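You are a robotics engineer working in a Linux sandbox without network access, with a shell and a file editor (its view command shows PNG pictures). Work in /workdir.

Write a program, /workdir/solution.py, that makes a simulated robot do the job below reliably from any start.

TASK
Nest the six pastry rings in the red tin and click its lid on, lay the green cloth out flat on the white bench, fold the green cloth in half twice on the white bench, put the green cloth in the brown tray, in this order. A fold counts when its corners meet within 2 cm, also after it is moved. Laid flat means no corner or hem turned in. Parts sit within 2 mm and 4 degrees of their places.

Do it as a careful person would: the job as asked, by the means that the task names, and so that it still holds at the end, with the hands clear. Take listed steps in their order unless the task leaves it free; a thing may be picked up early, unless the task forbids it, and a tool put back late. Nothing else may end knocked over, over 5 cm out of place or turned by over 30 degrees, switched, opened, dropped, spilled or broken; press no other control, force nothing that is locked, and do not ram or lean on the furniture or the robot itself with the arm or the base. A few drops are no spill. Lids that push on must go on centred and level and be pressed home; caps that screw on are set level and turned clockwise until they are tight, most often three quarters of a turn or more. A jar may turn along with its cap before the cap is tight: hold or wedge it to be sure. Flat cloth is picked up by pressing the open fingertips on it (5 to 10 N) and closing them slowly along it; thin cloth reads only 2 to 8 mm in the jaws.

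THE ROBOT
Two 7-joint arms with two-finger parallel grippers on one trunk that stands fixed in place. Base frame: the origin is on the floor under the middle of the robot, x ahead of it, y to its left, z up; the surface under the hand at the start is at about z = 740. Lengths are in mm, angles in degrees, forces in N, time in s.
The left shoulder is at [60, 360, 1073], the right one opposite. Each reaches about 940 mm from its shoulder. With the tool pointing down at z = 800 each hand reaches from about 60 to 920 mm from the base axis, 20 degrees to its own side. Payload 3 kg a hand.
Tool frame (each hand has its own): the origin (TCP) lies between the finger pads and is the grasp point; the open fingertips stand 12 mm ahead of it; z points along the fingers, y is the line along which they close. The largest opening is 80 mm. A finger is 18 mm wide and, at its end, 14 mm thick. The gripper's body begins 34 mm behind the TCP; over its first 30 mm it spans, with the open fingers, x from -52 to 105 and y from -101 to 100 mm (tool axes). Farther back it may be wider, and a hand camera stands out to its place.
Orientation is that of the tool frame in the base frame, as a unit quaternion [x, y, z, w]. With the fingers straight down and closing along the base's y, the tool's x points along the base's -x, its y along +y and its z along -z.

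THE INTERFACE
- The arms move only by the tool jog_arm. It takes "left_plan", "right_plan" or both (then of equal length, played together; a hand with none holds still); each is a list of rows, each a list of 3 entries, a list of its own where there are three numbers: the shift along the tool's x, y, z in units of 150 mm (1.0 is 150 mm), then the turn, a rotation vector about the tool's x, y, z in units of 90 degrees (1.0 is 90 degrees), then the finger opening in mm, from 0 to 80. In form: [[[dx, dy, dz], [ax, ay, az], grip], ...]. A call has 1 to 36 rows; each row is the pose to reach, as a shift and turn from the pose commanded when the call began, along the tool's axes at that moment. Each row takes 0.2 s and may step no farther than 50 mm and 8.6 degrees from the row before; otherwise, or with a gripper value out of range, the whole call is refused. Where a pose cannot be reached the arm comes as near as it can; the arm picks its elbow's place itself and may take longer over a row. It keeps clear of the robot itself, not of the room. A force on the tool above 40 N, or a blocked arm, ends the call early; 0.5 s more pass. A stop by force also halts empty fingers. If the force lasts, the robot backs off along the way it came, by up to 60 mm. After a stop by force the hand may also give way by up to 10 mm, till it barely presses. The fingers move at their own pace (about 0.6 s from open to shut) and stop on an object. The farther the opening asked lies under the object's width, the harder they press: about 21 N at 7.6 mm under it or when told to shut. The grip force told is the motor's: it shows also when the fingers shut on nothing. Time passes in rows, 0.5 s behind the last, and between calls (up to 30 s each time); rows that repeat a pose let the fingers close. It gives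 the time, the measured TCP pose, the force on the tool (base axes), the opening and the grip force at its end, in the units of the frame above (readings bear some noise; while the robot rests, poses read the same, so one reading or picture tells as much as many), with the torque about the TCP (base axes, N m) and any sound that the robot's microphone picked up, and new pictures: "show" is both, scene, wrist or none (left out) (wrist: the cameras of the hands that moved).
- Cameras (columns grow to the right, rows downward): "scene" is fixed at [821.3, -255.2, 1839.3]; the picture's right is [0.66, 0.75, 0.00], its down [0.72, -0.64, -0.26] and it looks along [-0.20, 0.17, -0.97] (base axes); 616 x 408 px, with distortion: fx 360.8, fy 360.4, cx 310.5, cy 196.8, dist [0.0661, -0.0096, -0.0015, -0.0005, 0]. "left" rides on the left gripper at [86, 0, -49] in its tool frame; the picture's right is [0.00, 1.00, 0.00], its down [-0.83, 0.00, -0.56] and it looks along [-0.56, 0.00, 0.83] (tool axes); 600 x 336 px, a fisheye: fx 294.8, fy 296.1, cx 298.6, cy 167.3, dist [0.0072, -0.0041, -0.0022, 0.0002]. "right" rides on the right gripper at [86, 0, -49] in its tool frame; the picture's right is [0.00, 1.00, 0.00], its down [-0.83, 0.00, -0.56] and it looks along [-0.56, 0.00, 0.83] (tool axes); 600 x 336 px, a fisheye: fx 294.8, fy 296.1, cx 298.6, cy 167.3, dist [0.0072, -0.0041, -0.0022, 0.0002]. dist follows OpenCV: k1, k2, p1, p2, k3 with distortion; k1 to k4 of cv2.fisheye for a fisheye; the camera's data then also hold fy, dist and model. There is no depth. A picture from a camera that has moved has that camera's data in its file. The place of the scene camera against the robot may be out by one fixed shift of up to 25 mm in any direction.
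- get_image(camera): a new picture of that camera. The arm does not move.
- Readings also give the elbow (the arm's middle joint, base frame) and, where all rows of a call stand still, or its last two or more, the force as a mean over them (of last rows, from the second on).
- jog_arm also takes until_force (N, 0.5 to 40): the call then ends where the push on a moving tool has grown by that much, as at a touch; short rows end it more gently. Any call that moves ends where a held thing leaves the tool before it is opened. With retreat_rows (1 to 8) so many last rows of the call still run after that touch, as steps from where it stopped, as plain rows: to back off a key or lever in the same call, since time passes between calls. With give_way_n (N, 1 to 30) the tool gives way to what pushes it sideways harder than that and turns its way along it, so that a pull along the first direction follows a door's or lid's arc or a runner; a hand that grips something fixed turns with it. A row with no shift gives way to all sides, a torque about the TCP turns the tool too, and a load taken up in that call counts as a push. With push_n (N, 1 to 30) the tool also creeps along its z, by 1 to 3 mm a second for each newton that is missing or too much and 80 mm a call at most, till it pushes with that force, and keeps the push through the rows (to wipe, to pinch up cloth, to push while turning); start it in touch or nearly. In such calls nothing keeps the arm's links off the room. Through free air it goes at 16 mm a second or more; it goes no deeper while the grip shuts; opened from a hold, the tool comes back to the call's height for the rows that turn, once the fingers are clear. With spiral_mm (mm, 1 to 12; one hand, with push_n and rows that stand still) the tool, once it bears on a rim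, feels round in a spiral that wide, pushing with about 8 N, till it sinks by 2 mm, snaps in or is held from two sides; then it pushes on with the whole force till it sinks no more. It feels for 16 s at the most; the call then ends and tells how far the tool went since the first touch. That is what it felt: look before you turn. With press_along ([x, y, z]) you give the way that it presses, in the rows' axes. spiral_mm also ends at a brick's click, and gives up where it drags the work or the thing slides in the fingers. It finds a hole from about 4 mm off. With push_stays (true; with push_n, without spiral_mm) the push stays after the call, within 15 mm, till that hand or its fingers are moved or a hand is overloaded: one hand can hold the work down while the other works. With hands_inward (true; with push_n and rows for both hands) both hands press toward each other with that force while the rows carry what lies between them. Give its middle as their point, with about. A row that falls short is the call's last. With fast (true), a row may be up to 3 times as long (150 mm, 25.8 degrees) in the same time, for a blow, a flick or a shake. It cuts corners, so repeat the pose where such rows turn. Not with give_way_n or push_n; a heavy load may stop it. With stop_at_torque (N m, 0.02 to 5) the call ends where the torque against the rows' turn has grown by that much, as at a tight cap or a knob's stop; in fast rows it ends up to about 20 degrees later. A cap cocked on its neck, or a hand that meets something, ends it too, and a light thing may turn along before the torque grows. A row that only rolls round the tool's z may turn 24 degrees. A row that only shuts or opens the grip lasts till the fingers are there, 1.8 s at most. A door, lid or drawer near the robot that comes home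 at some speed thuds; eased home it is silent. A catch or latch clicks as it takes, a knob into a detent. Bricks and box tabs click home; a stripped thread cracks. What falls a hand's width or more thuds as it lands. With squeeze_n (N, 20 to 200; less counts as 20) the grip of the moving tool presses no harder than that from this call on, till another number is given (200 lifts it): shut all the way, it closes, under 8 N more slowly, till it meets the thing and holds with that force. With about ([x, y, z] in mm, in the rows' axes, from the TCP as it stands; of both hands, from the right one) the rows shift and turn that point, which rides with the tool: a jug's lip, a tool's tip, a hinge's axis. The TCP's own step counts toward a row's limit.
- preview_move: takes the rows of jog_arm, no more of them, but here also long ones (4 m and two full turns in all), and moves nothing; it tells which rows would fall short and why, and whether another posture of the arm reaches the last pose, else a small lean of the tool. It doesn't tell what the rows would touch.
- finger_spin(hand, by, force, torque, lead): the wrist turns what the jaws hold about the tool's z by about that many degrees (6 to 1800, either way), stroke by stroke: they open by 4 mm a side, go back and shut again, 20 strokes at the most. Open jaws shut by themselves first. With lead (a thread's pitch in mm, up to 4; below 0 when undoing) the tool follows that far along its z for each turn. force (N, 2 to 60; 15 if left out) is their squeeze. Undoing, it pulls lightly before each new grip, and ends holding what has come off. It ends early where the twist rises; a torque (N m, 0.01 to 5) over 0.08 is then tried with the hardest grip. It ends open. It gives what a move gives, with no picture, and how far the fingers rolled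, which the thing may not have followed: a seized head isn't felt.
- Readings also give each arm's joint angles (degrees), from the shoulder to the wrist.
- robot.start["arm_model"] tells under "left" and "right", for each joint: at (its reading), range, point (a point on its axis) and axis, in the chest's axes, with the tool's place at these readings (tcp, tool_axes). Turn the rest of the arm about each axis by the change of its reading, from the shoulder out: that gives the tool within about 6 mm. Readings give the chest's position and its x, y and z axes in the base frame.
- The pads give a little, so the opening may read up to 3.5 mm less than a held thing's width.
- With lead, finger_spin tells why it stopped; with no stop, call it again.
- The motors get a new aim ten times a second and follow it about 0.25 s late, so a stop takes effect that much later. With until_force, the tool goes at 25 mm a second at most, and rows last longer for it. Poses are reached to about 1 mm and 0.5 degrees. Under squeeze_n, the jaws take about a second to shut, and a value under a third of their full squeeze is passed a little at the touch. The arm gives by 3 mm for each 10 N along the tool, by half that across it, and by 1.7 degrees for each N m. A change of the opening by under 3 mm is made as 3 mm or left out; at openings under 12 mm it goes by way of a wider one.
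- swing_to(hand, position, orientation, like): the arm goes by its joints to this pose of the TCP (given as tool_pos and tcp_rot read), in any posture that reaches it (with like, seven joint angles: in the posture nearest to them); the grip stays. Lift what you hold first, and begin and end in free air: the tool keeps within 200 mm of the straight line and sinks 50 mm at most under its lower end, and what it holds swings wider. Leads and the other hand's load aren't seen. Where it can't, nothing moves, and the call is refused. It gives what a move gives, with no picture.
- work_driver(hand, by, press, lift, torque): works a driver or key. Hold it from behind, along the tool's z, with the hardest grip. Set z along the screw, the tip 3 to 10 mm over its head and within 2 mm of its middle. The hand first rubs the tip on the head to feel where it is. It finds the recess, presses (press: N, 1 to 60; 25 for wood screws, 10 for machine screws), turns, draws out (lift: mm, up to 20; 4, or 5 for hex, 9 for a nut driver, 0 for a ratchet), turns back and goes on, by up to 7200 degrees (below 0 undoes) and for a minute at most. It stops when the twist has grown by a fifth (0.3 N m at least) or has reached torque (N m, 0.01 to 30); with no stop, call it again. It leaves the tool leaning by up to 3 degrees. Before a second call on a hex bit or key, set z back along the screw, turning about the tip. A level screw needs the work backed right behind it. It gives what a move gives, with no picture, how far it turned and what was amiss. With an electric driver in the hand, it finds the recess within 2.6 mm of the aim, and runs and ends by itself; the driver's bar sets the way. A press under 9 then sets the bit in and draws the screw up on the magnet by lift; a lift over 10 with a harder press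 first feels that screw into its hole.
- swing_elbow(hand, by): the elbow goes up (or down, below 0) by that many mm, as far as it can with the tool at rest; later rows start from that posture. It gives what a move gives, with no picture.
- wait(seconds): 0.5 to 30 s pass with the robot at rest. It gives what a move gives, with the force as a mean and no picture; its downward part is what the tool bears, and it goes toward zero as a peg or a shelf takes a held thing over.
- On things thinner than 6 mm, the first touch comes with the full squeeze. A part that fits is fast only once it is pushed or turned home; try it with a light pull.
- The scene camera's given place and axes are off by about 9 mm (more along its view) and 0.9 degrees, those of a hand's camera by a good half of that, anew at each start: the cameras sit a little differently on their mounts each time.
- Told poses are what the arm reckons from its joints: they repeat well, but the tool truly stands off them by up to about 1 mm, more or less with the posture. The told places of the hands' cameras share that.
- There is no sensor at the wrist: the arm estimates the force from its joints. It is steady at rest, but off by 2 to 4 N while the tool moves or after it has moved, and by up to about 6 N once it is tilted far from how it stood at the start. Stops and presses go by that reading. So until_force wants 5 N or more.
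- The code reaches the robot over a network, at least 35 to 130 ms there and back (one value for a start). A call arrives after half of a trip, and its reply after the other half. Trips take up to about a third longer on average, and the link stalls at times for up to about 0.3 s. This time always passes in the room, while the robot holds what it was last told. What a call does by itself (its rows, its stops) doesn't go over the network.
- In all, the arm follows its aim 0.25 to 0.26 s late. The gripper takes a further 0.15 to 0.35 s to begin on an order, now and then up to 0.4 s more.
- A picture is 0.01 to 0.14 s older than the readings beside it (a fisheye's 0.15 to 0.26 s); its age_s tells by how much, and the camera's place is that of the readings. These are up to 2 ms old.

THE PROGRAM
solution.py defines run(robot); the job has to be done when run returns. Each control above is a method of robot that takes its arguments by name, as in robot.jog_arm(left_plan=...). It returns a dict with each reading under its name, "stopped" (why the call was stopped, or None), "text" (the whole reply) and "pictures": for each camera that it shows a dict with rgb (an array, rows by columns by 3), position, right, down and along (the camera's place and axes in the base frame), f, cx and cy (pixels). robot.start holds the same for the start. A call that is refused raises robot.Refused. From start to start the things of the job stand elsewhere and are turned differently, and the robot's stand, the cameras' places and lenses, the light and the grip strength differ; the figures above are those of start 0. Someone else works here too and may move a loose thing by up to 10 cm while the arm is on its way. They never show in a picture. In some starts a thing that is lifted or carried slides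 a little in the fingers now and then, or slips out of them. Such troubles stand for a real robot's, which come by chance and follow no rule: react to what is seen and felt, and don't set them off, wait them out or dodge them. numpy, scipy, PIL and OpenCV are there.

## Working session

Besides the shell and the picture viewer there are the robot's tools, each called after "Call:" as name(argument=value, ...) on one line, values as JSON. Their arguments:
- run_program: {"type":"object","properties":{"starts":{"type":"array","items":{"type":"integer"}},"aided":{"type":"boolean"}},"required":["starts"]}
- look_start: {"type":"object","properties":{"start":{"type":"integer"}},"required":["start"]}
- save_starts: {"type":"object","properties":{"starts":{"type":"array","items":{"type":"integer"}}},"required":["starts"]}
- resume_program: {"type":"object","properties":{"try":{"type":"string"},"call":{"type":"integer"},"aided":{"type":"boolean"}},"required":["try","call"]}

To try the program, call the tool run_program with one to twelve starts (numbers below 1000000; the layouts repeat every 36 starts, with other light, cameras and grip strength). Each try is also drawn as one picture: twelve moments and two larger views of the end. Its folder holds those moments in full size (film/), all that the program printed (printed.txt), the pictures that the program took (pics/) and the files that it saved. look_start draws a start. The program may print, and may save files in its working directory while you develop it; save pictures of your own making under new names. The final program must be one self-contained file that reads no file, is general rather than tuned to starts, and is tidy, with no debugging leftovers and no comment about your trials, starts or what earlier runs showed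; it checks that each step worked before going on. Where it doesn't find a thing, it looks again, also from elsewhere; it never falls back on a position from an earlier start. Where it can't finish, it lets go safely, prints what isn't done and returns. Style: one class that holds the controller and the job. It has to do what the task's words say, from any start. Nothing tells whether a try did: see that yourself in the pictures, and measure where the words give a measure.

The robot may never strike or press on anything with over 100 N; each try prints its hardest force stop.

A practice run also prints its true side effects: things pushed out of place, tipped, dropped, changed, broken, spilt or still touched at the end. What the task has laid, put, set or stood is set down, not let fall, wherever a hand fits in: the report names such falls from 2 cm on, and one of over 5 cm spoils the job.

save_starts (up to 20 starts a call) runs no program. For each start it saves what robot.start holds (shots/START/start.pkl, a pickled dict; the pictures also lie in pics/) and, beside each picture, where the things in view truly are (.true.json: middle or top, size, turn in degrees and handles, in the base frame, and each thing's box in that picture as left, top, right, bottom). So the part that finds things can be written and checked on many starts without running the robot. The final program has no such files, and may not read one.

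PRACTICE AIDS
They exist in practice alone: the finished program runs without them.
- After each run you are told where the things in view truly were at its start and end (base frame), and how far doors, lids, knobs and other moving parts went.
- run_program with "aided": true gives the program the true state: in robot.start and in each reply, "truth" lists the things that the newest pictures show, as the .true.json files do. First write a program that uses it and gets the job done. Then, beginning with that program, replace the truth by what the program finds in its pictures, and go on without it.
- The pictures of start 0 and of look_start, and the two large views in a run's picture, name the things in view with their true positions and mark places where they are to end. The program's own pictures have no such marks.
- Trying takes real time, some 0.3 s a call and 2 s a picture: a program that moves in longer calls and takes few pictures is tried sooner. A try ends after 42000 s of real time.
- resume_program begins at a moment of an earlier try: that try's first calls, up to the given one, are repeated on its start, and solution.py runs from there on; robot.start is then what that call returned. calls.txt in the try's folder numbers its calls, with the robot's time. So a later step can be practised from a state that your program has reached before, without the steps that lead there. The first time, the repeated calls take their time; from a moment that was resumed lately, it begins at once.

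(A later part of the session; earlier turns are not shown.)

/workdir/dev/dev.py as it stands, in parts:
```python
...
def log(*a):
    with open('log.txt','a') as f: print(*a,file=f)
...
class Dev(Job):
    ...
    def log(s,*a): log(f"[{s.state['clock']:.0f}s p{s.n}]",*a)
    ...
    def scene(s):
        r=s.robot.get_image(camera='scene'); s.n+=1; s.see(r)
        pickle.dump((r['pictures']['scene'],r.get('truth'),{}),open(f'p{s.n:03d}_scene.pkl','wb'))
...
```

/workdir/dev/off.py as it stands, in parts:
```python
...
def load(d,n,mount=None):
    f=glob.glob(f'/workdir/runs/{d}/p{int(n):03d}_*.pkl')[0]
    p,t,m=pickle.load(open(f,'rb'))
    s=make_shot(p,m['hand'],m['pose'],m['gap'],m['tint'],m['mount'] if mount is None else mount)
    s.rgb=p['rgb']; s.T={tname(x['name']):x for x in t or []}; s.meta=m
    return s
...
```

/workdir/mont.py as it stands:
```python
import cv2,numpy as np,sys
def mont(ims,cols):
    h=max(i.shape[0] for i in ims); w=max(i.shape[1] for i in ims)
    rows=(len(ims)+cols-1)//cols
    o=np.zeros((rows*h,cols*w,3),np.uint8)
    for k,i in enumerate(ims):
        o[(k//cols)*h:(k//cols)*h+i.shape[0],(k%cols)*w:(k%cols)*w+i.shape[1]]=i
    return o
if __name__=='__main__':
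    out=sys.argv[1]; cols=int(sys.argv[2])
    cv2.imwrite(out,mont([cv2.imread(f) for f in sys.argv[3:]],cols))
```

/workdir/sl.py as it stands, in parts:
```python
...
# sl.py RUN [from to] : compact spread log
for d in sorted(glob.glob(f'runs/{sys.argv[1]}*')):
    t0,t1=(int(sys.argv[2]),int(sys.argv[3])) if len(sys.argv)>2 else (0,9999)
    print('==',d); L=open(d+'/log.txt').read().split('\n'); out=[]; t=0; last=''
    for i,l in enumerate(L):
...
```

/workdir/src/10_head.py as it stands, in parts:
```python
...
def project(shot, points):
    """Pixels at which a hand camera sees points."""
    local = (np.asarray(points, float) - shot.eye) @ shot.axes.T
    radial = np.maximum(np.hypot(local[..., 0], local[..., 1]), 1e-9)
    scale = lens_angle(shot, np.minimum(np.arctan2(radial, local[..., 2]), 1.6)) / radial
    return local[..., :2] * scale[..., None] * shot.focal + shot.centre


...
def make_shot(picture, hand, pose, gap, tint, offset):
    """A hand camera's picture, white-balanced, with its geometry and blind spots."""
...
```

```bash
cd /workdir && cat > fl.py <<'E'
import sys,re,glob,numpy as np
# fl.py RUN minarea: flat candidates
for d in sorted(glob.glob(f'runs/{sys.argv[1]}*')):
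    L=open(d+'/log.txt').read().split('\n')
    for i,l in enumerate(L):
        m=re.match(r'\[(\d+)s p(\d+)\] cloth_outline area (\d+) (.*)',l)
        if m and int(m[3])>=int(sys.argv[2]):
            nxt=next((re.sub(r'\[\d+s p\d+\] ','',x)[:11] for x in L[i+3:i+40] if re.search('choose_edge|MARK|open_corner|cloth_outline',x)),'')
            c=re.findall(r'a(\d+) b(\d+)',m[4]); r=re.search(r'L (\[.*?\]) B (\[.*?\]) rough (\d+) blunt (\d+)',L[i+1]); o=re.search(r'own (\[\[.*\]\]).*open ([\d.]+) top (\d+)',L[i+2])
            z=[q[2]-740 for q in eval(o[1])]
            print(d[-7:].replace('start','').strip('_0123456789_') or d.split('start')[1],f"p{m[2]} a{m[3]}",' '.join(a+'/'+b for a,b in c),re.sub(r'\.\d?| +(?=\])|(?<=\[) +','',r[1]+r[2]),'r',r[3],'b',r[4],'| z',z,o[2],nxt)
E
python3 fl.py 100 160; cat mc.py
```

```text
0 p53 a168 91/2 71/2 123/4 93/1 [489 493][346 335] r 15 b 16 | z [6, 1, 10, 1] 0.97 cloth_outli
0 p54 a168 93/1 66/2 92/4 92/2 [474 492][346 333] r 13 b 4 | z [6, 1, 10, 1] 0.97 choose_edge
0 p57 a170 100/0 88/4 89/5 91/4 [486 480][351 342] r 5 b 4 | z [3, 1, 1, 3] 0.98 MARK flat o
0 p81 a168 88/4 146/9 132/4 102/3 92/2 [488 480][343 344] r 13 b 16 | z [6, 3, 5, 15] 0.98 cloth_outli
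0 p82 a169 89/3 77/3 100/1 91/3 [489  484][353 347] r 11 b 3 | z [6, 3, 5, 15] 0.98 MARK flat o
0 p86 a163 89/5 88/4 74/4 82/3 [483 472][351 327] r 10 b 4 | z [21, 5, 5, 14] 0.94 cloth_outli
0 p87 a163 88/5 84/2 77/3 84/2 [489 472][353 327] r 9 b 5 | z [21, 5, 5, 14] 0.94 choose_edge
0 p90 a169 87/4 84/2 89/2 86/2 [489 486][346 355] r 8 b 4 | z [6, 9, 2, 13] 0.98 MARK flat o
0 p94 a163 88/4 93/5 74/1 83/4 [477 489][327 351] r 12 b 4 | z [19, 4, 2, 13] 0.95 cloth_outli
0 p95 a164 88/5 71/4 66/3 85/4 [472 483][329 358] r 13 b 4 | z [19, 4, 2, 13] 0.95 choose_edge
0 p98 a160 86/5 83/2 90/1 71/6 [487 449][347 346] r 21 b 2 | z [7, 8, 3, 12] 0.93 choose_edge
0 p101 a169 91/3 111/2 102/1 84/3 [495  480][342 345] r 6 b 8 | z [7, 5, 3, 7] 0.98 cloth_outli
0 p102 a169 91/4 96/1 95/0 87/2 [493 480][345 348] r 9 b 4 | z [7, 5, 3, 7] 0.98 MARK flat o
0 p106 a163 89/4 106/2 78/0 83/2 [490 468][347 325] r 11 b 4 | z [19, 4, 3, 8] 0.94 cloth_outli
0 p107 a163 89/4 92/3 68/2 85/2 [490 468][348  322] r 13 b 4 | z [19, 4, 3, 8] 0.94 choose_edge
0 p110 a166 88/5 96/2 94/3 90/2 [485 486][343 347] r 12 b 5 | z [6, 8, 1, 7] 0.97 MARK flat o
0 p114 a162 87/5 100/5 76/2 85/2 [475 492][324 346] r 10 b 5 | z [20, 4, 1, 8] 0.94 cloth_outli
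0 p115 a162 87/5 89/4 61/4 84/3 [491  468][346  323] r 15 b 3 | z [20, 4, 1, 8] 0.94 choose_edge
0 p118 a166 73/9 91/3 94/2 87/2 [486 488][345 337] r 9 b 3 | z [6, 7, 1, 8] 0.96 choose_edge
10 p73 a167 86/2 102/3 93/4 91/3 [489 476][348 334] r 8 b 3 | z [7, 1, 7, 5] 0.96 cloth_outli
10 p74 a167 85/1 93/2 84/1 91/3 [489 479][352 339] r 8 b 3 | z [7, 1, 7, 5] 0.96 MARK flat o
11 p57 a167 81/9 87/6 88/2 82/5 [495 489][338 329] r 12 b 5 | z [2, 1, 1, 12] 0.96 cloth_outli
11 p58 a167 81/9 87/6 81/9 83/4 [491 489][348 328] r 9 b 4 | z [2, 1, 1, 12] 0.96 choose_edge
11 p70 a163 113/3 137/5 105/1 102/3 92/4 87/4 [488 484][353 326] r 34 b 32 | z [4, 2, 2, 12] 0.97 cloth_outli
11 p71 a168 114/4 84/5 90/5 87/5 [485 481][353 340] r 13 b 17 | z [4, 2, 2, 12] 0.97 open_corner
11 p72 a170 113/3 83/6 86/8 88/5 [490 488][350 339] r 11 b 15 | z [4, 1, 2, 12] 0.97 cloth_outli
11 p73 a170 112/3 83/3 90/7 89/3 [489 482][354 343] r 11 b 15 | z [4, 1, 2, 12] 0.97 choose_edge
11 p82 a167 92/2 108/4 105/3 115/2 87/4 88/7 [483 491][347 349] r 34 b 40 | z [7, 19, 1, 1] 0.98 cloth_outli
11 p83 a171 92/2 79/9 99/3 88/8 [483 489][348  346] r 6 b 9 | z [7, 19, 1, 1] 0.98 choose_edge
11 p97 a165 102/4 91/5 122/5 90/2 89/3 [482 487][342 338] r 31 b 34 | z [1, 1, 12, 13] 0.95 cloth_outli
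11 p98 a166 107/4 90/5 136/9 90/4 90/2 [486 486][343 339] r 25 b 28 | z [1, 1, 12, 13] 0.95 cloth_outli
11 p99 a166 103/5 91/5 162/0 86/6 88/2 [481 484][322 334] r 19 b 1 | z [1, 1, 12, 13] 0.95 cloth_outli
11 p100 a166 103/5 90/5 166/0 88/6 87/3 [487  484][322 336] r 19 b 5 | z [1, 1, 12, 13] 0.95 choose_edge
11 p103 a164 101/5 86/3 120/1 152/0 87/5 87/1 [487 485][320 338] r 31 b 35 | z [1, 1, 12, 13] 0.95 cloth_outli
11 p104 a167 109/5 94/4 97/4 87/2 [484 484][342 340] r 9 b 4 | z [1, 1, 12, 13] 0.95 MARK flat o
11 p108 a164 105/4 83/3 118/6 139/6 92/3 88/2 [487 485][342  343] r 36 b 37 | z [1, 1, 12, 13] 0.95 cloth_outli
11 p109 a166 98/6 91/4 89/5 90/1 [483 481][336 337] r 11 b 4 | z [1, 1, 12, 13] 0.95 choose_edge
11 p115 a165 95/2 80/5 80/8 86/2 [485 493][341  314] r 24 b 2 | z [1, 1, 7, 15] 0.97 choose_edge
11 p118 a167 95/7 89/2 151/0 95/1 90/1 [485 487][322 329] r 19 b 2 | z [1, 1, 7, 15] 0.97 cloth_outli
11 p119 a168 95/6 73/8 80/7 87/2 [485 488][340 337] r 9 b 2 | z [1, 1, 7, 15] 0.97 choose_edge
11 p122 a167 96/6 85/5 87/3 92/2 [491 478][335 345] r 12 b 5 | z [1, 1, 7, 14] 0.96 cloth_outli
11 p123 a168 96/5 83/5 88/7 92/1 [482  477][346 343] r 8 b 1 | z [1, 1, 7, 14] 0.96 choose_edge
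15 p58 a165 85/3 100/1 82/4 90/3 [490 479][340 332] r 10 b 4 | z [7, 1, 6, 2] 0.95 cloth_outli
15 p59 a165 86/3 87/2 73/5 90/4 [490 480][348 332] r 9 b 4 | z [7, 1, 6, 2] 0.95 choose_edge
15 p62 a167 82/4 96/3 90/2 93/3 [482  490][344 344] r 11 b 4 | z [5, 1, 1, 5] 0.97 MARK flat o
27 p56 a167 83/8 92/2 88/4 [470 487][350 340] r 22 b 33 | z [1, 1, 1, 5] 0.94 cloth_outli
27 p57 a166 86/6 93/2 86/4 [472 485][350 344] r 24 b 33 | z [1, 1, 1, 5] 0.94 open_corner
27 p58 a171 92/5 94/2 90/4 [487 486][354 351] r 21 b 29 | z [1, 1, 1, 4] 0.98 choose_edge
27 p64 a174 85/6 90/6 82/2 91/4 [488 491][342 355] r 6 b 3 | z [1, 13, 8, 1] 0.99 MARK flat o
27 p68 a168 89/5 88/6 48/4 82/5 [492 471][349 339] r 14 b 6 | z [1, 13, 13, 1] 0.96 cloth_outli
27 p69 a168 89/5 90/5 46/4 82/5 [485 467][347 335] r 15 b 6 | z [1, 13, 13, 1] 0.96 choose_edge
27 p72 a174 88/3 86/7 80/4 103/1 [488 490][355 351] r 6 b 6 | z [6, 11, 9, 2] 0.99 choose_edge
27 p75 a170 93/2 93/5 52/6 98/1 [490 476][349 338] r 14 b 4 | z [6, 1, 12, 5] 0.97 cloth_outli
27 p76 a170 93/2 92/6 55/5 95/1 [492 477][349 338] r 14 b 4 | z [6, 1, 12, 5] 0.97 choose_edge
27 p87 a166 88/3 94/5 61/3 92/2 [490 473][350 328] r 8 b 5 | z [1, 7, 1, 1] 0.94 cloth_outli
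27 p88 a166 87/3 95/4 60/2 94/2 [490 472][350 328] r 8 b 6 | z [1, 7, 1, 1] 0.94 choose_edge
27 p91 a170 96/4 91/4 79/4 83/2 [494 489][347 346] r 7 b 4 | z [2, 10, 7, 4] 0.97 MARK flat o
29 p60 a167 80/3 88/6 127/4 91/4 [484 481][345  353] r 12 b 20 | z [2, 1, 1, 6] 0.96 open_corner
29 p61 a167 77/4 112/3 139/4 88/6 94/3 [486 491][351 346] r 21 b 22 | z [2, 1, 1, 6] 0.97 cloth_outli
29 p62 a169 80/3 85/6 126/2 94/3 [486 484][347 352] r 13 b 19 | z [2, 1, 1, 6] 0.97 choose_edge
32 p84 a161 90/3 85/9 91/3 97/1 [487 482][322 335] r 23 b 6 | z [3, 1, 4, 1] 0.93 choose_edge
32 p96 a160 97/3 97/2 127/6 108/3 93/4 [479 482][332 343] r 37 b 38 | z [8, 1, 3, 1] 0.95 cloth_outli
32 p97 a164 97/2 87/4 87/3 123/4 [479 475][333 353] r 21 b 31 | z [8, 1, 3, 1] 0.95 open_corner
32 p98 a162 100/1 102/2 134/2 94/2 125/2 [476 472][310 333] r 24 b 32 | z [8, 1, 3, 1] 0.94 cloth_outli
32 p99 a164 101/1 76/5 89/1 124/2 [477 481][330 351] r 22 b 33 | z [8, 1, 3, 1] 0.94 choose_edge
7 p65 a164 86/3 66/0 98/2 84/1 [463 494][331 333] r 18 b 7 | z [11, 10, 11, 5] 0.95 cloth_outli
7 p66 a165 86/4 42/3 88/8 88/3 [466 493][348 331] r 21 b 6 | z [11, 10, 11, 5] 0.95 choose_edge
7 p69 a165 82/4 92/4 91/7 56/5 [490 476][326 344] r 12 b 9 | z [26, 10, 1, 3] 0.96 choose_edge
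8 p71 a163 91/10 95/1 128/2 83/5 [484 473][351 332] r 18 b 27 | z [3, 3, 8, 30] 0.94 open_corner
8 p72 a163 113/5 92/0 130/3 86/4 [483 474][350 332] r 20 b 28 | z [3, 3, 8, 29] 0.94 choose_edge
9 p62 a171 98/1 126/3 90/3 101/3 [478 496][350 343] r 12 b 18 | z [5, 1, 5, 1] 0.98 open_corner
9 p63 a170 101/1 94/10 87/5 99/3 [479 487][347 344] r 10 b 15 | z [5, 1, 5, 1] 0.98 cloth_outli
9 p64 a170 101/2 102/7 90/3 99/3 [478 476][341 343] r 15 b 3 | z [5, 1, 5, 1] 0.98 choose_edge
import sys,glob,cv2,pickle,numpy as np
from mont import mont
# mc.py cols half RUN_startS:N,N ... : bright crops round the true corners
exec(open('src/10_head.py').read())
ims=[]; half=int(sys.argv[2])
for it in sys.argv[3:]:
    d,ns=it.split(':')
    for n in ns.split(','):
        if n=='0': continue
        pic,truth,x=pickle.load(open(glob.glob(f'runs/{d}/p{int(n):03d}_*.pkl')[0],'rb'))
        shot=make_shot(pic,x['hand'],x['pose'],x['gap'],x['tint'],x['mount'])
        o=np.array([t for t in truth if 'cloth' in t['name']][0]['own_corners']); px=project(shot,o); c=np.median(px,axis=0)
        k=400/(2*half); M=np.array([[k,0,200-k*c[0]],[0,k,170-k*c[1]]])
        im=cv2.warpAffine(np.ascontiguousarray(pic['rgb'][...,::-1]),M,(400,300),flags=cv2.INTER_CUBIC)
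        g=im.astype(np.float32); m=np.median(g[60:170,150:250,1]); im=np.clip(g*150/m,0,255).astype(np.uint8)
        for q in px: cv2.circle(im,tuple(int(v) for v in M@np.r_[q,1]),2,(0,0,255),-1)
        cv2.putText(im,f'{d[-2:]}:{n}',(3,14),0,.5,(0,0,255),1); ims.append(im)
cv2.imwrite('view/a.png',mont(ims,int(sys.argv[1])))
```

```bash
cd /workdir && cat > fv.py <<'E'
import sys,glob,cv2,pickle,numpy as np
from mont import mont
# fv.py RUN cols S:N,N ... : bright top views of the cloth with true corners
exec(open('src/10_head.py').read())
ims=[]
for it in sys.argv[3:]:
    st,ns=it.split(':')
    for n in ns.split(','):
        pic,truth,x=pickle.load(open(glob.glob(f'runs/{sys.argv[1]}_start{st}/p{int(n):03d}_*.pkl')[0],'rb'))
        shot=make_shot(pic,x['hand'],x['pose'],x['gap'],x['tint'],x['mount'])
        c=[t for t in truth if 'cloth' in t['name']][0]; o=np.array(c['own_corners']); m=np.array(c['centre'][:2]); k=1.45
        r,cc=np.indices((310,390)); xy=np.dstack([m[0]-(r-155)*k,m[1]-(cc-195)*k,np.full(r.shape,742.)])
        im=cv2.remap(np.ascontiguousarray(pic['rgb'][...,::-1]),project(shot,xy).astype(np.float32),None,cv2.INTER_CUBIC)
        g=im.astype(np.float32); im=np.clip(g*150/np.median(g[130:180,170:220,1]),0,255).astype(np.uint8)
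        for q in o: cv2.circle(im,(int(195-(q[1]-m[1])/k),int(155-(q[0]-m[0])/k)),2,(0,0,255),-1)
        cv2.putText(im,f"{st}:{n} {c['lies_open']}",(150,155),0,.5,(0,0,255),1); ims.append(im)
cv2.imwrite('view/a.png',mont(ims,int(sys.argv[2])))
E
python3 fv.py 100 4 0:54 11:58,73,83 15:59 27:58,72,88 29:62 7:66,69 9:64
```

```text
(no output)
```

View /workdir/view/a.png

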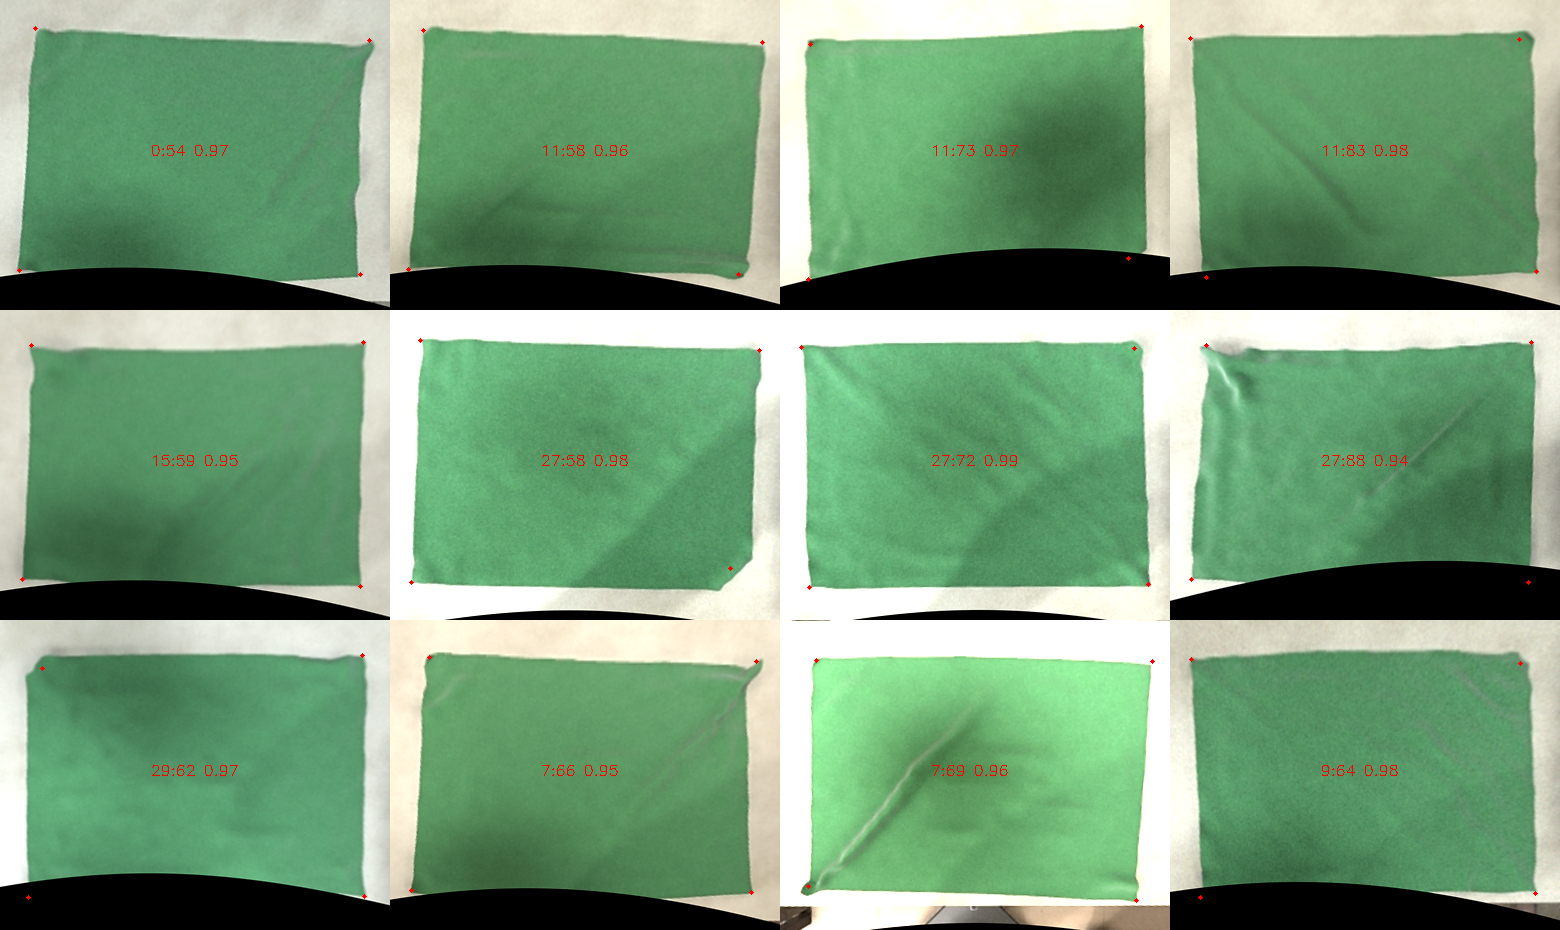

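```bash
cd /workdir && python3 fv.py 100 4 32:64,68,72,77 0:72,75,78 8:68 11:54,76 13:61 9:76
```

```text
(no output)
```

View /workdir/view/a.png

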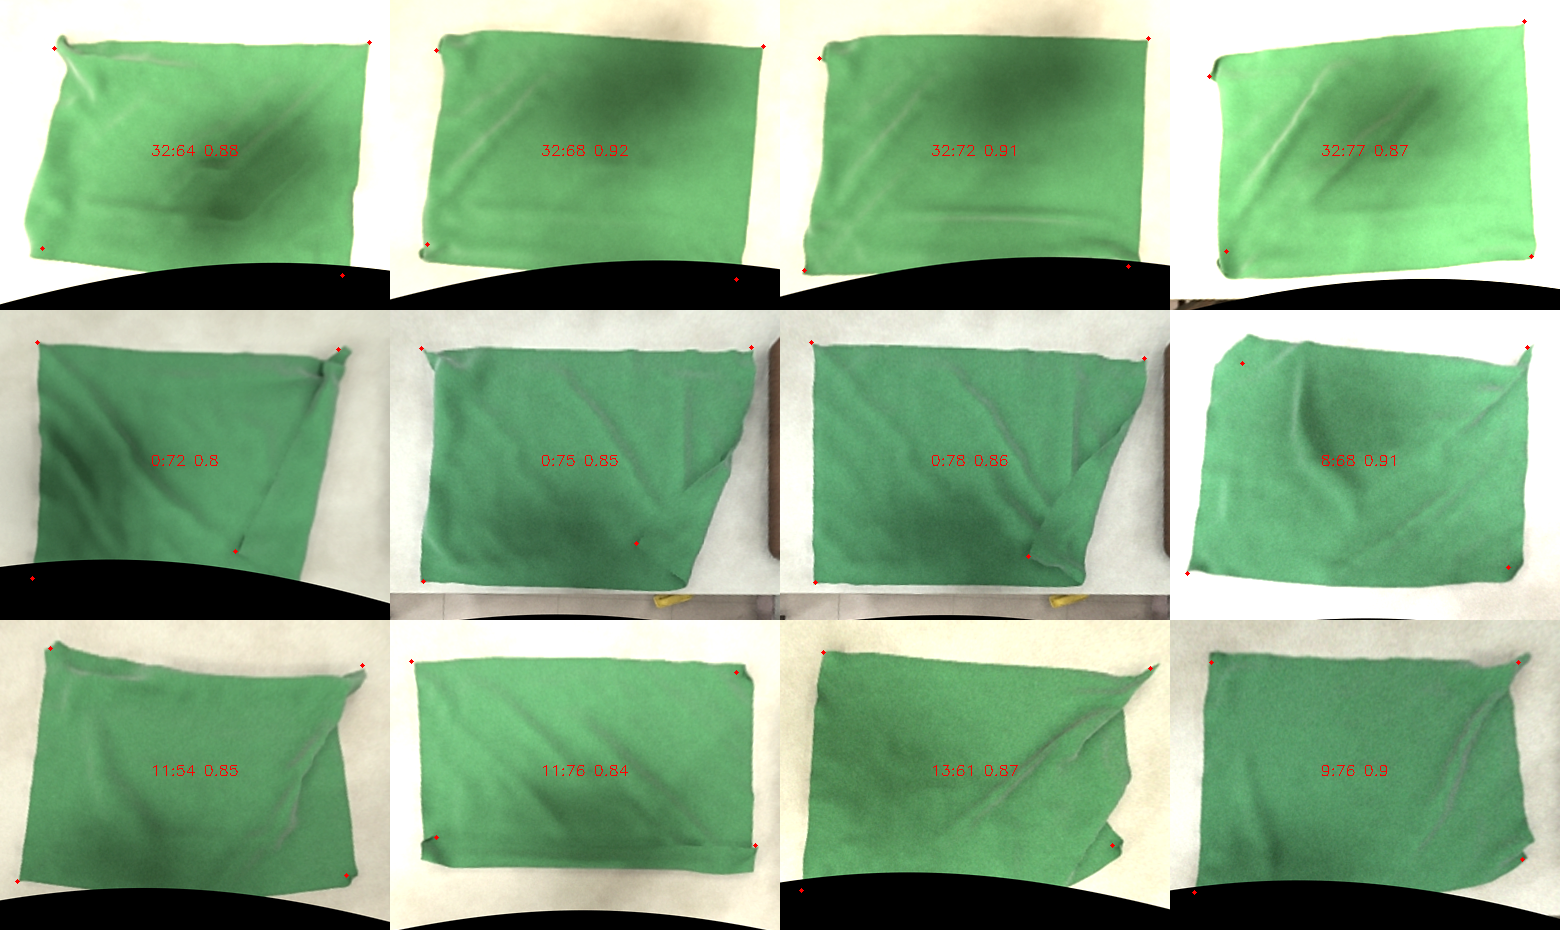

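```bash
cd /workdir && sed -n '/^\[597s/,/^\[646s/p' runs/100_start11/log.txt | cut -c1-330 | grep -v "^      " | head -20; echo; sed -n '/^\[654s/,/^\[679s/p' runs/100_start13/log.txt | cut -c1-330 | grep -v "^      "| head -14; echo; grep -B2 -A2 " 1[0-9][0-9] N" runs/100_start8/log.txt | cut -c1-250 | head -40; grep -B6 -A4 " 100 N" runs/100_start10/log.txt | cut -c1-250
```

```text
[597s p58] cloth_outline area 167 (410,-218 a81 b9) (739,-250 a87 b6) (766,239 a81 b9) (422,264 a83 b4)
[597s p58] choose_edge [766.1 239.1] [422.1 264. ] way -1.0 flaw 20 SHORT 
[614s p60] touch right z 754.4 Fz 2
[617s p60] pinch right [447.5 241.2 754.1 -42.3  -0.3   0.4] Fz 8 gap 3.1
[623s p60] touch left z 754.7 Fz 1
[628s p60] pinch left [ 741.7  215.3  754.3 -136.3   -0.1   -0. ] Fz 8 gap 2.4
[634s p60]   ! left hand out of reach, approached as far as the arm can: row 4 (row 4: the arm would meet the other arm; short by 12.0 mm and 1.0 degrees)
[634s p60]   ! right hand out of reach, approached as far as the arm can: row 4 (row 4: the arm would meet the other arm; short by 12.0 mm and 0.0 degrees)
[634s p60] stretch FAILED the hands were held up
[634s p60] lay_by_edge FAILED the hands were held up
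[639s p60] put_down 
[646s p61] cloth_outline area 34 (437,-61 a108 b2) (794,-39 a93 b4) (773,44 a91 b2) (433,34 a66 b3) (431,-13 a132 b3)

[654s p64] cloth_outline area 143 (480,-237 a100 b6) (755,256 a92 b2) (473,245 a114 b4)
[654s p64] choose_edge [754.7 255.9] [462.5 234.5] way -1.0 flaw 28 SHORT 
[664s p66]   ! left hand out of reach, approached as far as the arm can: row 1 (row 1: the arm would meet the other arm; short by 21.0 mm and 0.0 degrees)
[667s p66]   ! left hand out of reach, approached as far as the arm can: row 1 (row 1: the arm would meet the other arm; short by 21.0 mm and 0.0 degrees)
[668s p66]   ! left hand out of reach, approached as far as the arm can: row 1 (row 1: the arm would meet the other arm; short by 17.0 mm and 0.0 degrees)
[668s p66] lay_by_edge FAILED a pinch missed the cloth
[671s p66]   ! right hand out of reach, approached as far as the arm can: row 1 (row 1: the arm would meet the other arm; short by 15.0 mm and 0.0 degrees)
[671s p66] put_down 
[672s p66]   ! left hand out of reach, approached as far as the arm can: row 4 (row 4: the arm would meet the other arm; short by 15.0 mm and 5.0 degrees)
[673s p66]   ! right hand out of reach, approached as far as the arm can: row 1 (row 1: the arm would meet the other arm; short by 33.0 mm and 0.0 degrees)
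[673s p67] cloth_outline area 58 (458,52 a50 b6) (594,-106 a50 b3) (761,100 a110 b2) (756,132 a115 b2) (647,248 a42 b7) (478,238 a114 b2)
[675s p67]   ! left hand out of reach, approached as far as the arm can: row 1 (row 1: the arm would meet the other arm; short by 8.0 mm and 3.0 degrees)
[676s p67]   ! right hand out of reach, approached as far as the arm can: row 1 (row 1: the arm would meet the other arm; short by 33.0 mm and 0.0 degrees)
[676s p68] cloth_outline area 58 (458,52 a50 b6) (593,-103 a48 b6) (762,99 a110 b2) (756,133 a116 b2) (646,250 a41 b7) (479,237 a118 b3)

[382s p50] pinch right [607.   16.1 753.5 115.2  -0.1  -0.6] Fz 8 gap 3.2
[390s p50] stretch 511 gaps 2.5 3.0 F [-0.2 -2.3 -0.9] [-0.5  3.2 -1.1]
[392s p50]   ! stopped in row 8 (right hand): the force on the tool passed its limit at 137 N (the readings are from after the stop); the commanded pose is now the measured one
[399s p50] lay gaps 2.5 3.0 [445.4 295.4 763.3 -90.2  -0.   -0.5] [ 446.4 -215.9  764.8   90.3   -0.1    0.2]
[406s p50] lay_by_diagonal 
--
[516s p53] pinch right [603.6 -26.7 754.4 105.6  -0.1  -0.3] Fz 9 gap 2.5
[523s p53] stretch 565 gaps 2.5 2.5 F [-0.7 -2.5  0.1] [-0.1  3.   1.7]
[526s p53]   ! stopped in row 8 (left hand): the force on the tool passed its limit at 180 N (the readings are from after the stop); the commanded pose is now the measured one
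[526s p53]   ! stopped in row 1 (right hand): the force on the tool passed its limit at 176 N (the readings are from after the stop); the commanded pose is now the measured one
[526s p53] lay FAILED the hands were held up
[526s p53] lay_by_diagonal FAILED the hands were held up
--
[668s p57] pinch right [625.3  90.4 754.  123.7  -0.2  -0. ] Fz 7 gap 7.8
[677s p57] stretch 472 gaps 3.0 7.8 F [-0.5 -3.4  0.4] [0.2 3.7 0.3]
[679s p57]   ! stopped in row 8 (right hand): the force on the tool passed its limit at 145 N (the readings are from after the stop); the commanded pose is now the measured one
[680s p57]   ! stopped in row 1 (right hand): the force on the tool passed its limit at 40 N (the readings are from after the stop); the commanded pose is now the measured one
[680s p57] lay FAILED the hands were held up
[76s p15]   ! stopped in row 12 (left hand): the held thing left the tool; the commanded pose is now the measured one
[124s p27]   ! stopped in row 1 (left hand): the force on the tool passed its limit at 100 N (the readings are from after the stop); the commanded pose is now the measured one
[351s p61]   ! heard: snap
[359s p62] find_tray mid [ 569.7 -461.1] ax -0 L [318.8 315.6] B [247.7 246.8] rough 6 blunt 9 true [570.0, -460.0, 755.0]
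[373s p63] slide_tin [729.7 467.4 740. ]
[373s p63] make_room work [600   0] near 371 left 548
```

```bash
cd /workdir && cat dev/mock.py; python3 - <<'E'
import pickle,glob
s=pickle.load(open(sorted(glob.glob('shots/*/start.pkl'))[0],'rb'))
import numpy as np
for h in ('left','right'):
    for k,v in s['arm_model'][h].items(): print(h,k,np.round(v,2).tolist())
E
```

```text
# crude dry run of the cloth motions: perfect arm, no pictures
import sys,types,numpy as np,pickle
src=open('/workdir/solution.py').read(); import os; os.chdir('/tmp'); exec(src)
class R:
    class Refused(Exception): pass
    def __init__(s): s.start=pickle.load(open('/workdir/shots/10/start.pkl','rb')); s.st=dict(s.start); s.short=0; s.bad=[]
    def jog_arm(s,fast=False,**k):
        st=dict(s.st); n=0
        for h in HANDS:
            rows=k.get(h+'_plan')
            if not rows: continue
            n=len(rows); assert 1<=n<=36,n
            a=np.array([[0]*6]+[[*r[0],*r[1]] for r in rows],float); d=np.diff(a,axis=0); m=3 if fast else 1
            assert np.linalg.norm(d[:,:3],axis=1).max()*150<=50*m+.01,('long row',np.linalg.norm(d[:,:3],axis=1).max()*150)
            rr=Rotation.from_rotvec(a[:,3:]*90,degrees=True); assert np.degrees((rr[:-1].inv()*rr[1:]).magnitude()).max()<=8.6*m,('turn',np.degrees((rr[:-1].inv()*rr[1:]).magnitude()))
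            A=Rotation.from_quat(st[h+'_tcp_rot']); p0=np.array(st[h+'_tool_pos']); y0=Dev.me.pose(h)[3]
            for i in range(1,n+1):
                p=p0+A.apply(a[i,:3]*150); B=A*rr[i]; e=Rotation.from_matrix(B.as_matrix()@DOWN).as_euler('ZYX',degrees=True); y0+=wrap(e[0]-y0)
                sl=Dev.me.slack(h,np.r_[p,y0,e[1:]])
                if sl<-2: s.short=min(s.short,sl); s.bad.append((round(sl),h,p.round().tolist(),round(y0),e[1:].round().tolist()))
            st[h+'_tool_pos']=p.tolist(); st[h+'_tcp_rot']=B.as_quat().tolist(); st[h+'_finger_gap']=max(rows[-1][2],2.4)
            q=list(st[h+'_joint angles']); q[6]=SIDE[h]*(y0-Dev.me.bearing(h,p)); st[h+'_joint angles']=q
        st['clock']+=n*.2+.6; st['stopped']=None; st['text']=''; s.st=st; return st
def job(near,by):
    s=Dev(R()); s.near_edge=near; s.left_edge=by+610; s.places={'tin':np.array([730,by+530,740.])}
    c=np.array([near+200,by-400.]); s.tray=SimpleNamespace(middle=c,axis=0.,corners=c+np.array([[-160,-125],[160,-125],[160,125],[-160,125.]]))
    s.work=s.cloth=np.array([max(near+190,600),max(by+30,0)],float); s.shoot=lambda h:None; s.scene=lambda:None; globals()['has_moved']=lambda *a:False
    return s
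def rect(mid,L=490,B=350,ang=90):
    m=np.zeros(MAP_SHAPE,np.uint8); a,b=direction(ang),direction(ang+90)
    cv2.fillPoly(m,[to_cells(np.array([mid+i*a*L/2+j*b*B/2 for i,j in((1,1),(-1,1),(-1,-1),(1,-1))])).round().astype(np.int32)],1); return border(m)
left at [0.85, -6.73, 0.8, 136.92, 0.12, 49.87, 1.55]
left range [[-164.0, 164.0], [-99.0, 99.0], [-164.0, 164.0], [6.0, 174.0], [-164.0, 164.0], [-33.0, 179.0], [-209.0, 119.0]]
left point [[60.0, 360.0, 0.0], [60.0, 360.0, 0.0], [23.0, 360.6, 313.8], [104.9, 358.2, 323.5], [451.3, 348.5, 138.7], [451.3, 348.5, 138.7], [539.1, 346.1, 31.6]]
left axis [[0.0, 0.0, -1.0], [0.01, 1.0, 0.0], [0.12, -0.0, -0.99], [0.03, 1.0, 0.0], [-0.76, 0.02, 0.65], [0.03, 1.0, 0.0], [0.0, -0.0, 1.0]]Traceback (most recent call last):
  File "<stdin>", line 5, in <module>
    return _wrapfunc(a, 'round', decimals=decimals, out=out)
    return _wrapit(obj, method, *args, **kwds)
    result = getattr(arr, method)(*args, **kwds)
numpy._core._exceptions._UFuncOutputCastingError: Cannot cast ufunc 'multiply' output from dtype('float64') to dtype('bool') with casting rule 'same_kind'
```

```bash
cd /workdir && grep -h -B1 -A1 " 4[01] N" runs/100_start{29,32,27,11}/log.txt | cut -c1-200; python3 - <<'E'
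import cv2,glob,numpy as np
from mont import mont
ims=[cv2.imread(glob.glob(f'shots/{k}/pics/*scene.png')[0] if glob.glob(f'shots/{k}/pics/*scene.png') else glob.glob(f'shots/{k}/*scene.png')[0]) for k in (8,29,32,13)]
cv2.imwrite('view/a.png',mont(ims,2))
E
```

```text
[418s p50] lay gaps 2.4 3.1 [450.3 387.5 762.4 -89.8   0.3   0.2] [ 452.5 -175.8  759.7   90.    -0.2   -0.5]
[424s p50]   ! stopped in row 3 (left hand): the force on the tool passed its limit at 40 N (the readings are from after the stop); the commanded pose is now the measured one
[425s p50] lay_by_diagonal 
--
[1150s p90] lay gaps 2.5 2.0 [451.1 310.3 761.6 -90.2   0.2   0.4] [ 449.3 -229.4  761.7   89.7   -0.    -0.2]
[1156s p90]   ! stopped in row 3 (left hand): the force on the tool passed its limit at 41 N (the readings are from after the stop); the commanded pose is now the measured one
[1157s p90] lay_by_diagonal 
--
[1129s p86] pinch right [664.5 -30.3 754.2 162.9   0.2  -0.3] Fz 7 gap 2.4
[1135s p86]   ! stopped in row 8 (left hand): the force on the tool passed its limit at 40 N (the readings are from after the stop); the commanded pose is now the measured one
[1135s p86] touch left z 752.5 Fz -0
--
[254s p38]   ! stopped in row 1 (left hand): the force on the tool passed its limit at 40 N (the readings are from after the stop); the commanded pose is now the measured one
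[287s p42]   ! heard: snap
```

View /workdir/view/a.png

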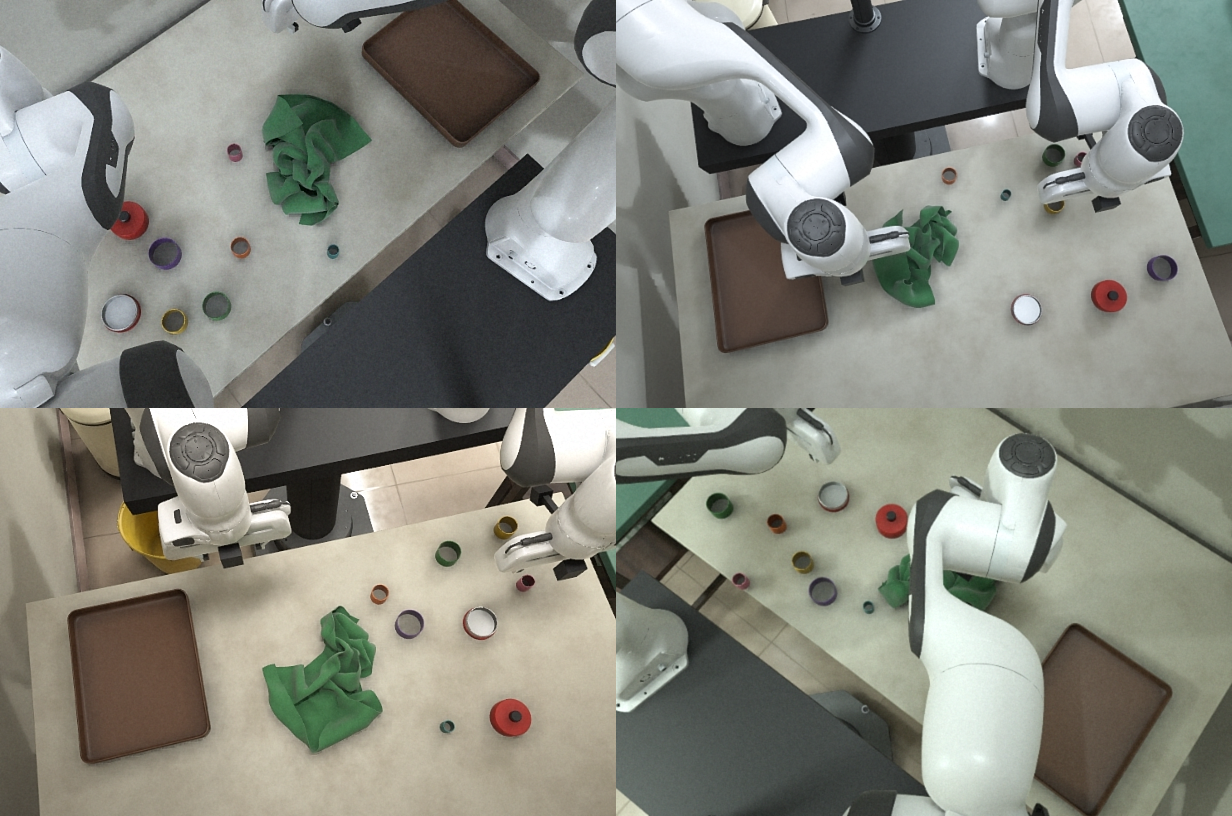

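```bash
cd /workdir
grep -ln "shake(" dev/*.py | tr '\n' ' '
```

```text
dev/cd.py 
```

```bash
cd /workdir && grep -A9 "MARK flat" runs/100_start0/log.txt | cut -c1-260 | grep -v "^      \|cloth_outline\|put_down" | head -30; grep -A7 "MARK flat" runs/100_start27/log.txt | cut -c1-260 | head -8; cat runs/100_start3/log.txt | cut -c1-200 | head -20; cat src/40_rings.py | grep -n "shifted in the fingers" 
```

```text
[546s p58] MARK flat own [[466,246,743],[819,247,741],[823,-243,741],[476,-236,743]] nn 353 all 605 open 0.98 top 752
   corner p59 left [814.2 246.1] moved [-2.7  2.4] true-seen [4.8 0.9] z741 a101
   corner p60 right [468.1 246.1] moved [ 2.9 -2.5] true-seen [-2.1 -0.1] z743 a101
[563s p60] touch left z 754.1 Fz 2 right z 754.1 Fz 2
[567s p60] pinch left [ 791.2  221.9  753.7 -134.8    0.     0. ] Fz 7 gap 2.5 right [493.7 222.7 753.6 -45.   -0.2   0.4] Fz 8 gap 2.5
[571s p60]   ! right hand out of reach, approached as far as the arm can: row 12 (row 12: the arm would meet the other arm; short by 15.0 mm and 2.0 degrees)
[571s p60] fold_first FAILED the hands were held up
[572s p60]   ! right hand out of reach, approached as far as the arm can: row 1 (row 1: the arm would meet the other arm; short by 4.0 mm and 2.0 degrees)
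[575s p60]   ! left hand out of reach, approached as far as the arm can: row 2 (row 2: the arm would meet the other arm; short by 18.0 mm and 7.0 degrees)
--
[1021s p83] MARK flat own [[845,270,746],[491,254,743],[512,-236,745],[862,-213,755]] nn 354 all 606 open 0.98 top 755
   corner p84 left [841.9 266.2] moved [3.6 0.4] true-seen [3.1 3.8] z746 a96
   corner p85 right [492.3 253.8] moved [ 1.1 -0.9] true-seen [-1.3  0.2] z743 a92
[1038s p85] touch left z 754.5 Fz 2 right z 753.9 Fz 3
[1048s p85] pinch left [ 819.1  240.5  754.1 -133.3   -0.5    0.2] Fz 7 gap 2.9 right [518.5 231.6 754.1 -43.2  -0.1  -0.1] Fz 7 gap 0.0
[1052s p85] fold_first FAILED a pinch missed the cloth
[1057s p85]   ! stopped in row 8 (left hand): the force on the tool passed its limit at 57 N (the readings are from after the stop) (hand on the other arm); the commanded pose is now the measured one
--
[1126s p91] MARK flat own [[828,276,746],[477,268,749],[467,-214,742],[821,-214,753]] nn 354 all 609 open 0.98 top 753
   corner p92 left [826.9 272.9] moved [2.4 0.7] true-seen [1.1 3.1] z746 a93
   corner p93 right [478.3 266.6] moved [ 0.5 -6.3] true-seen [-1.3  1.4] z749 a96
[1141s p93] touch left z 753.9 Fz 2 right z 754.3 Fz 2
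[1145s p93] pinch left [ 804.2  247.9  753.4 -134.     0.1    0. ] Fz 7 gap 2.5 right [503.  244.3 753.8 -43.9  -0.2   0.3] Fz 8 gap 0.0
[1149s p93] fold_first FAILED a pinch missed the cloth
[1155s p93]   ! stopped in row 9 (left hand): the force on the tool passed its limit at 61 N (the readings are from after the stop) (hand on the other arm); the commanded pose is now the measured one
--
[1289s p103] MARK flat own [[845,272,747],[490,261,745],[505,-230,743],[857,-212,747]] nn 355 all 606 open 0.98 top 751
   corner p104 left [841.9 268.8] moved [3.  1.2] true-seen [3.1 3.2] z747 a95
   corner p105 right [490.  260.1] moved [-0.3 -3. ] true-seen [0.  0.9] z745 a90
[1304s p105] touch left z 754.1 Fz 1 right z 754.2 Fz 3
[731s p65] MARK flat own [[436,-228,741],[773,-177,753],[726,305,748],[375,257,741]] nn 354 all 607 open 0.99 top 761
   corner p66 left [727.4 304.4] moved [-0.9  0.2] true-seen [-1.4  0.6] z748 a88
   corner p67 right [374.9 255. ] moved [-1.  -1.4] true-seen [0.1 2. ] z741 a88
[745s p67] touch left z 755.4 Fz 2 right z 754.8 Fz 3
[750s p67] pinch left [ 706.7  276.6  755.1 -127.1    0.2    0.2] Fz 7 gap 2.4 right [403.2 235.8 753.9 -37.2  -0.1   0. ] Fz 8 gap 0.0
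[755s p67] fold_first FAILED a pinch missed the cloth
[757s p67] put_down 
[771s p68] cloth_outline area 168 (431,-218 a89 b5) (777,-171 a88 b6) (733,310 a48 b4) (384,273 a82 b5)
[251s p44] MARK end [[0,0,1],[86,-73,1],[79,-204,40],[-41,-250,1]] at [585.  38.] nn 134 all 253 top 74
[251s p45] END real 257
259:                raise Failed(f"the {label(name)} has shifted in the fingers")
```

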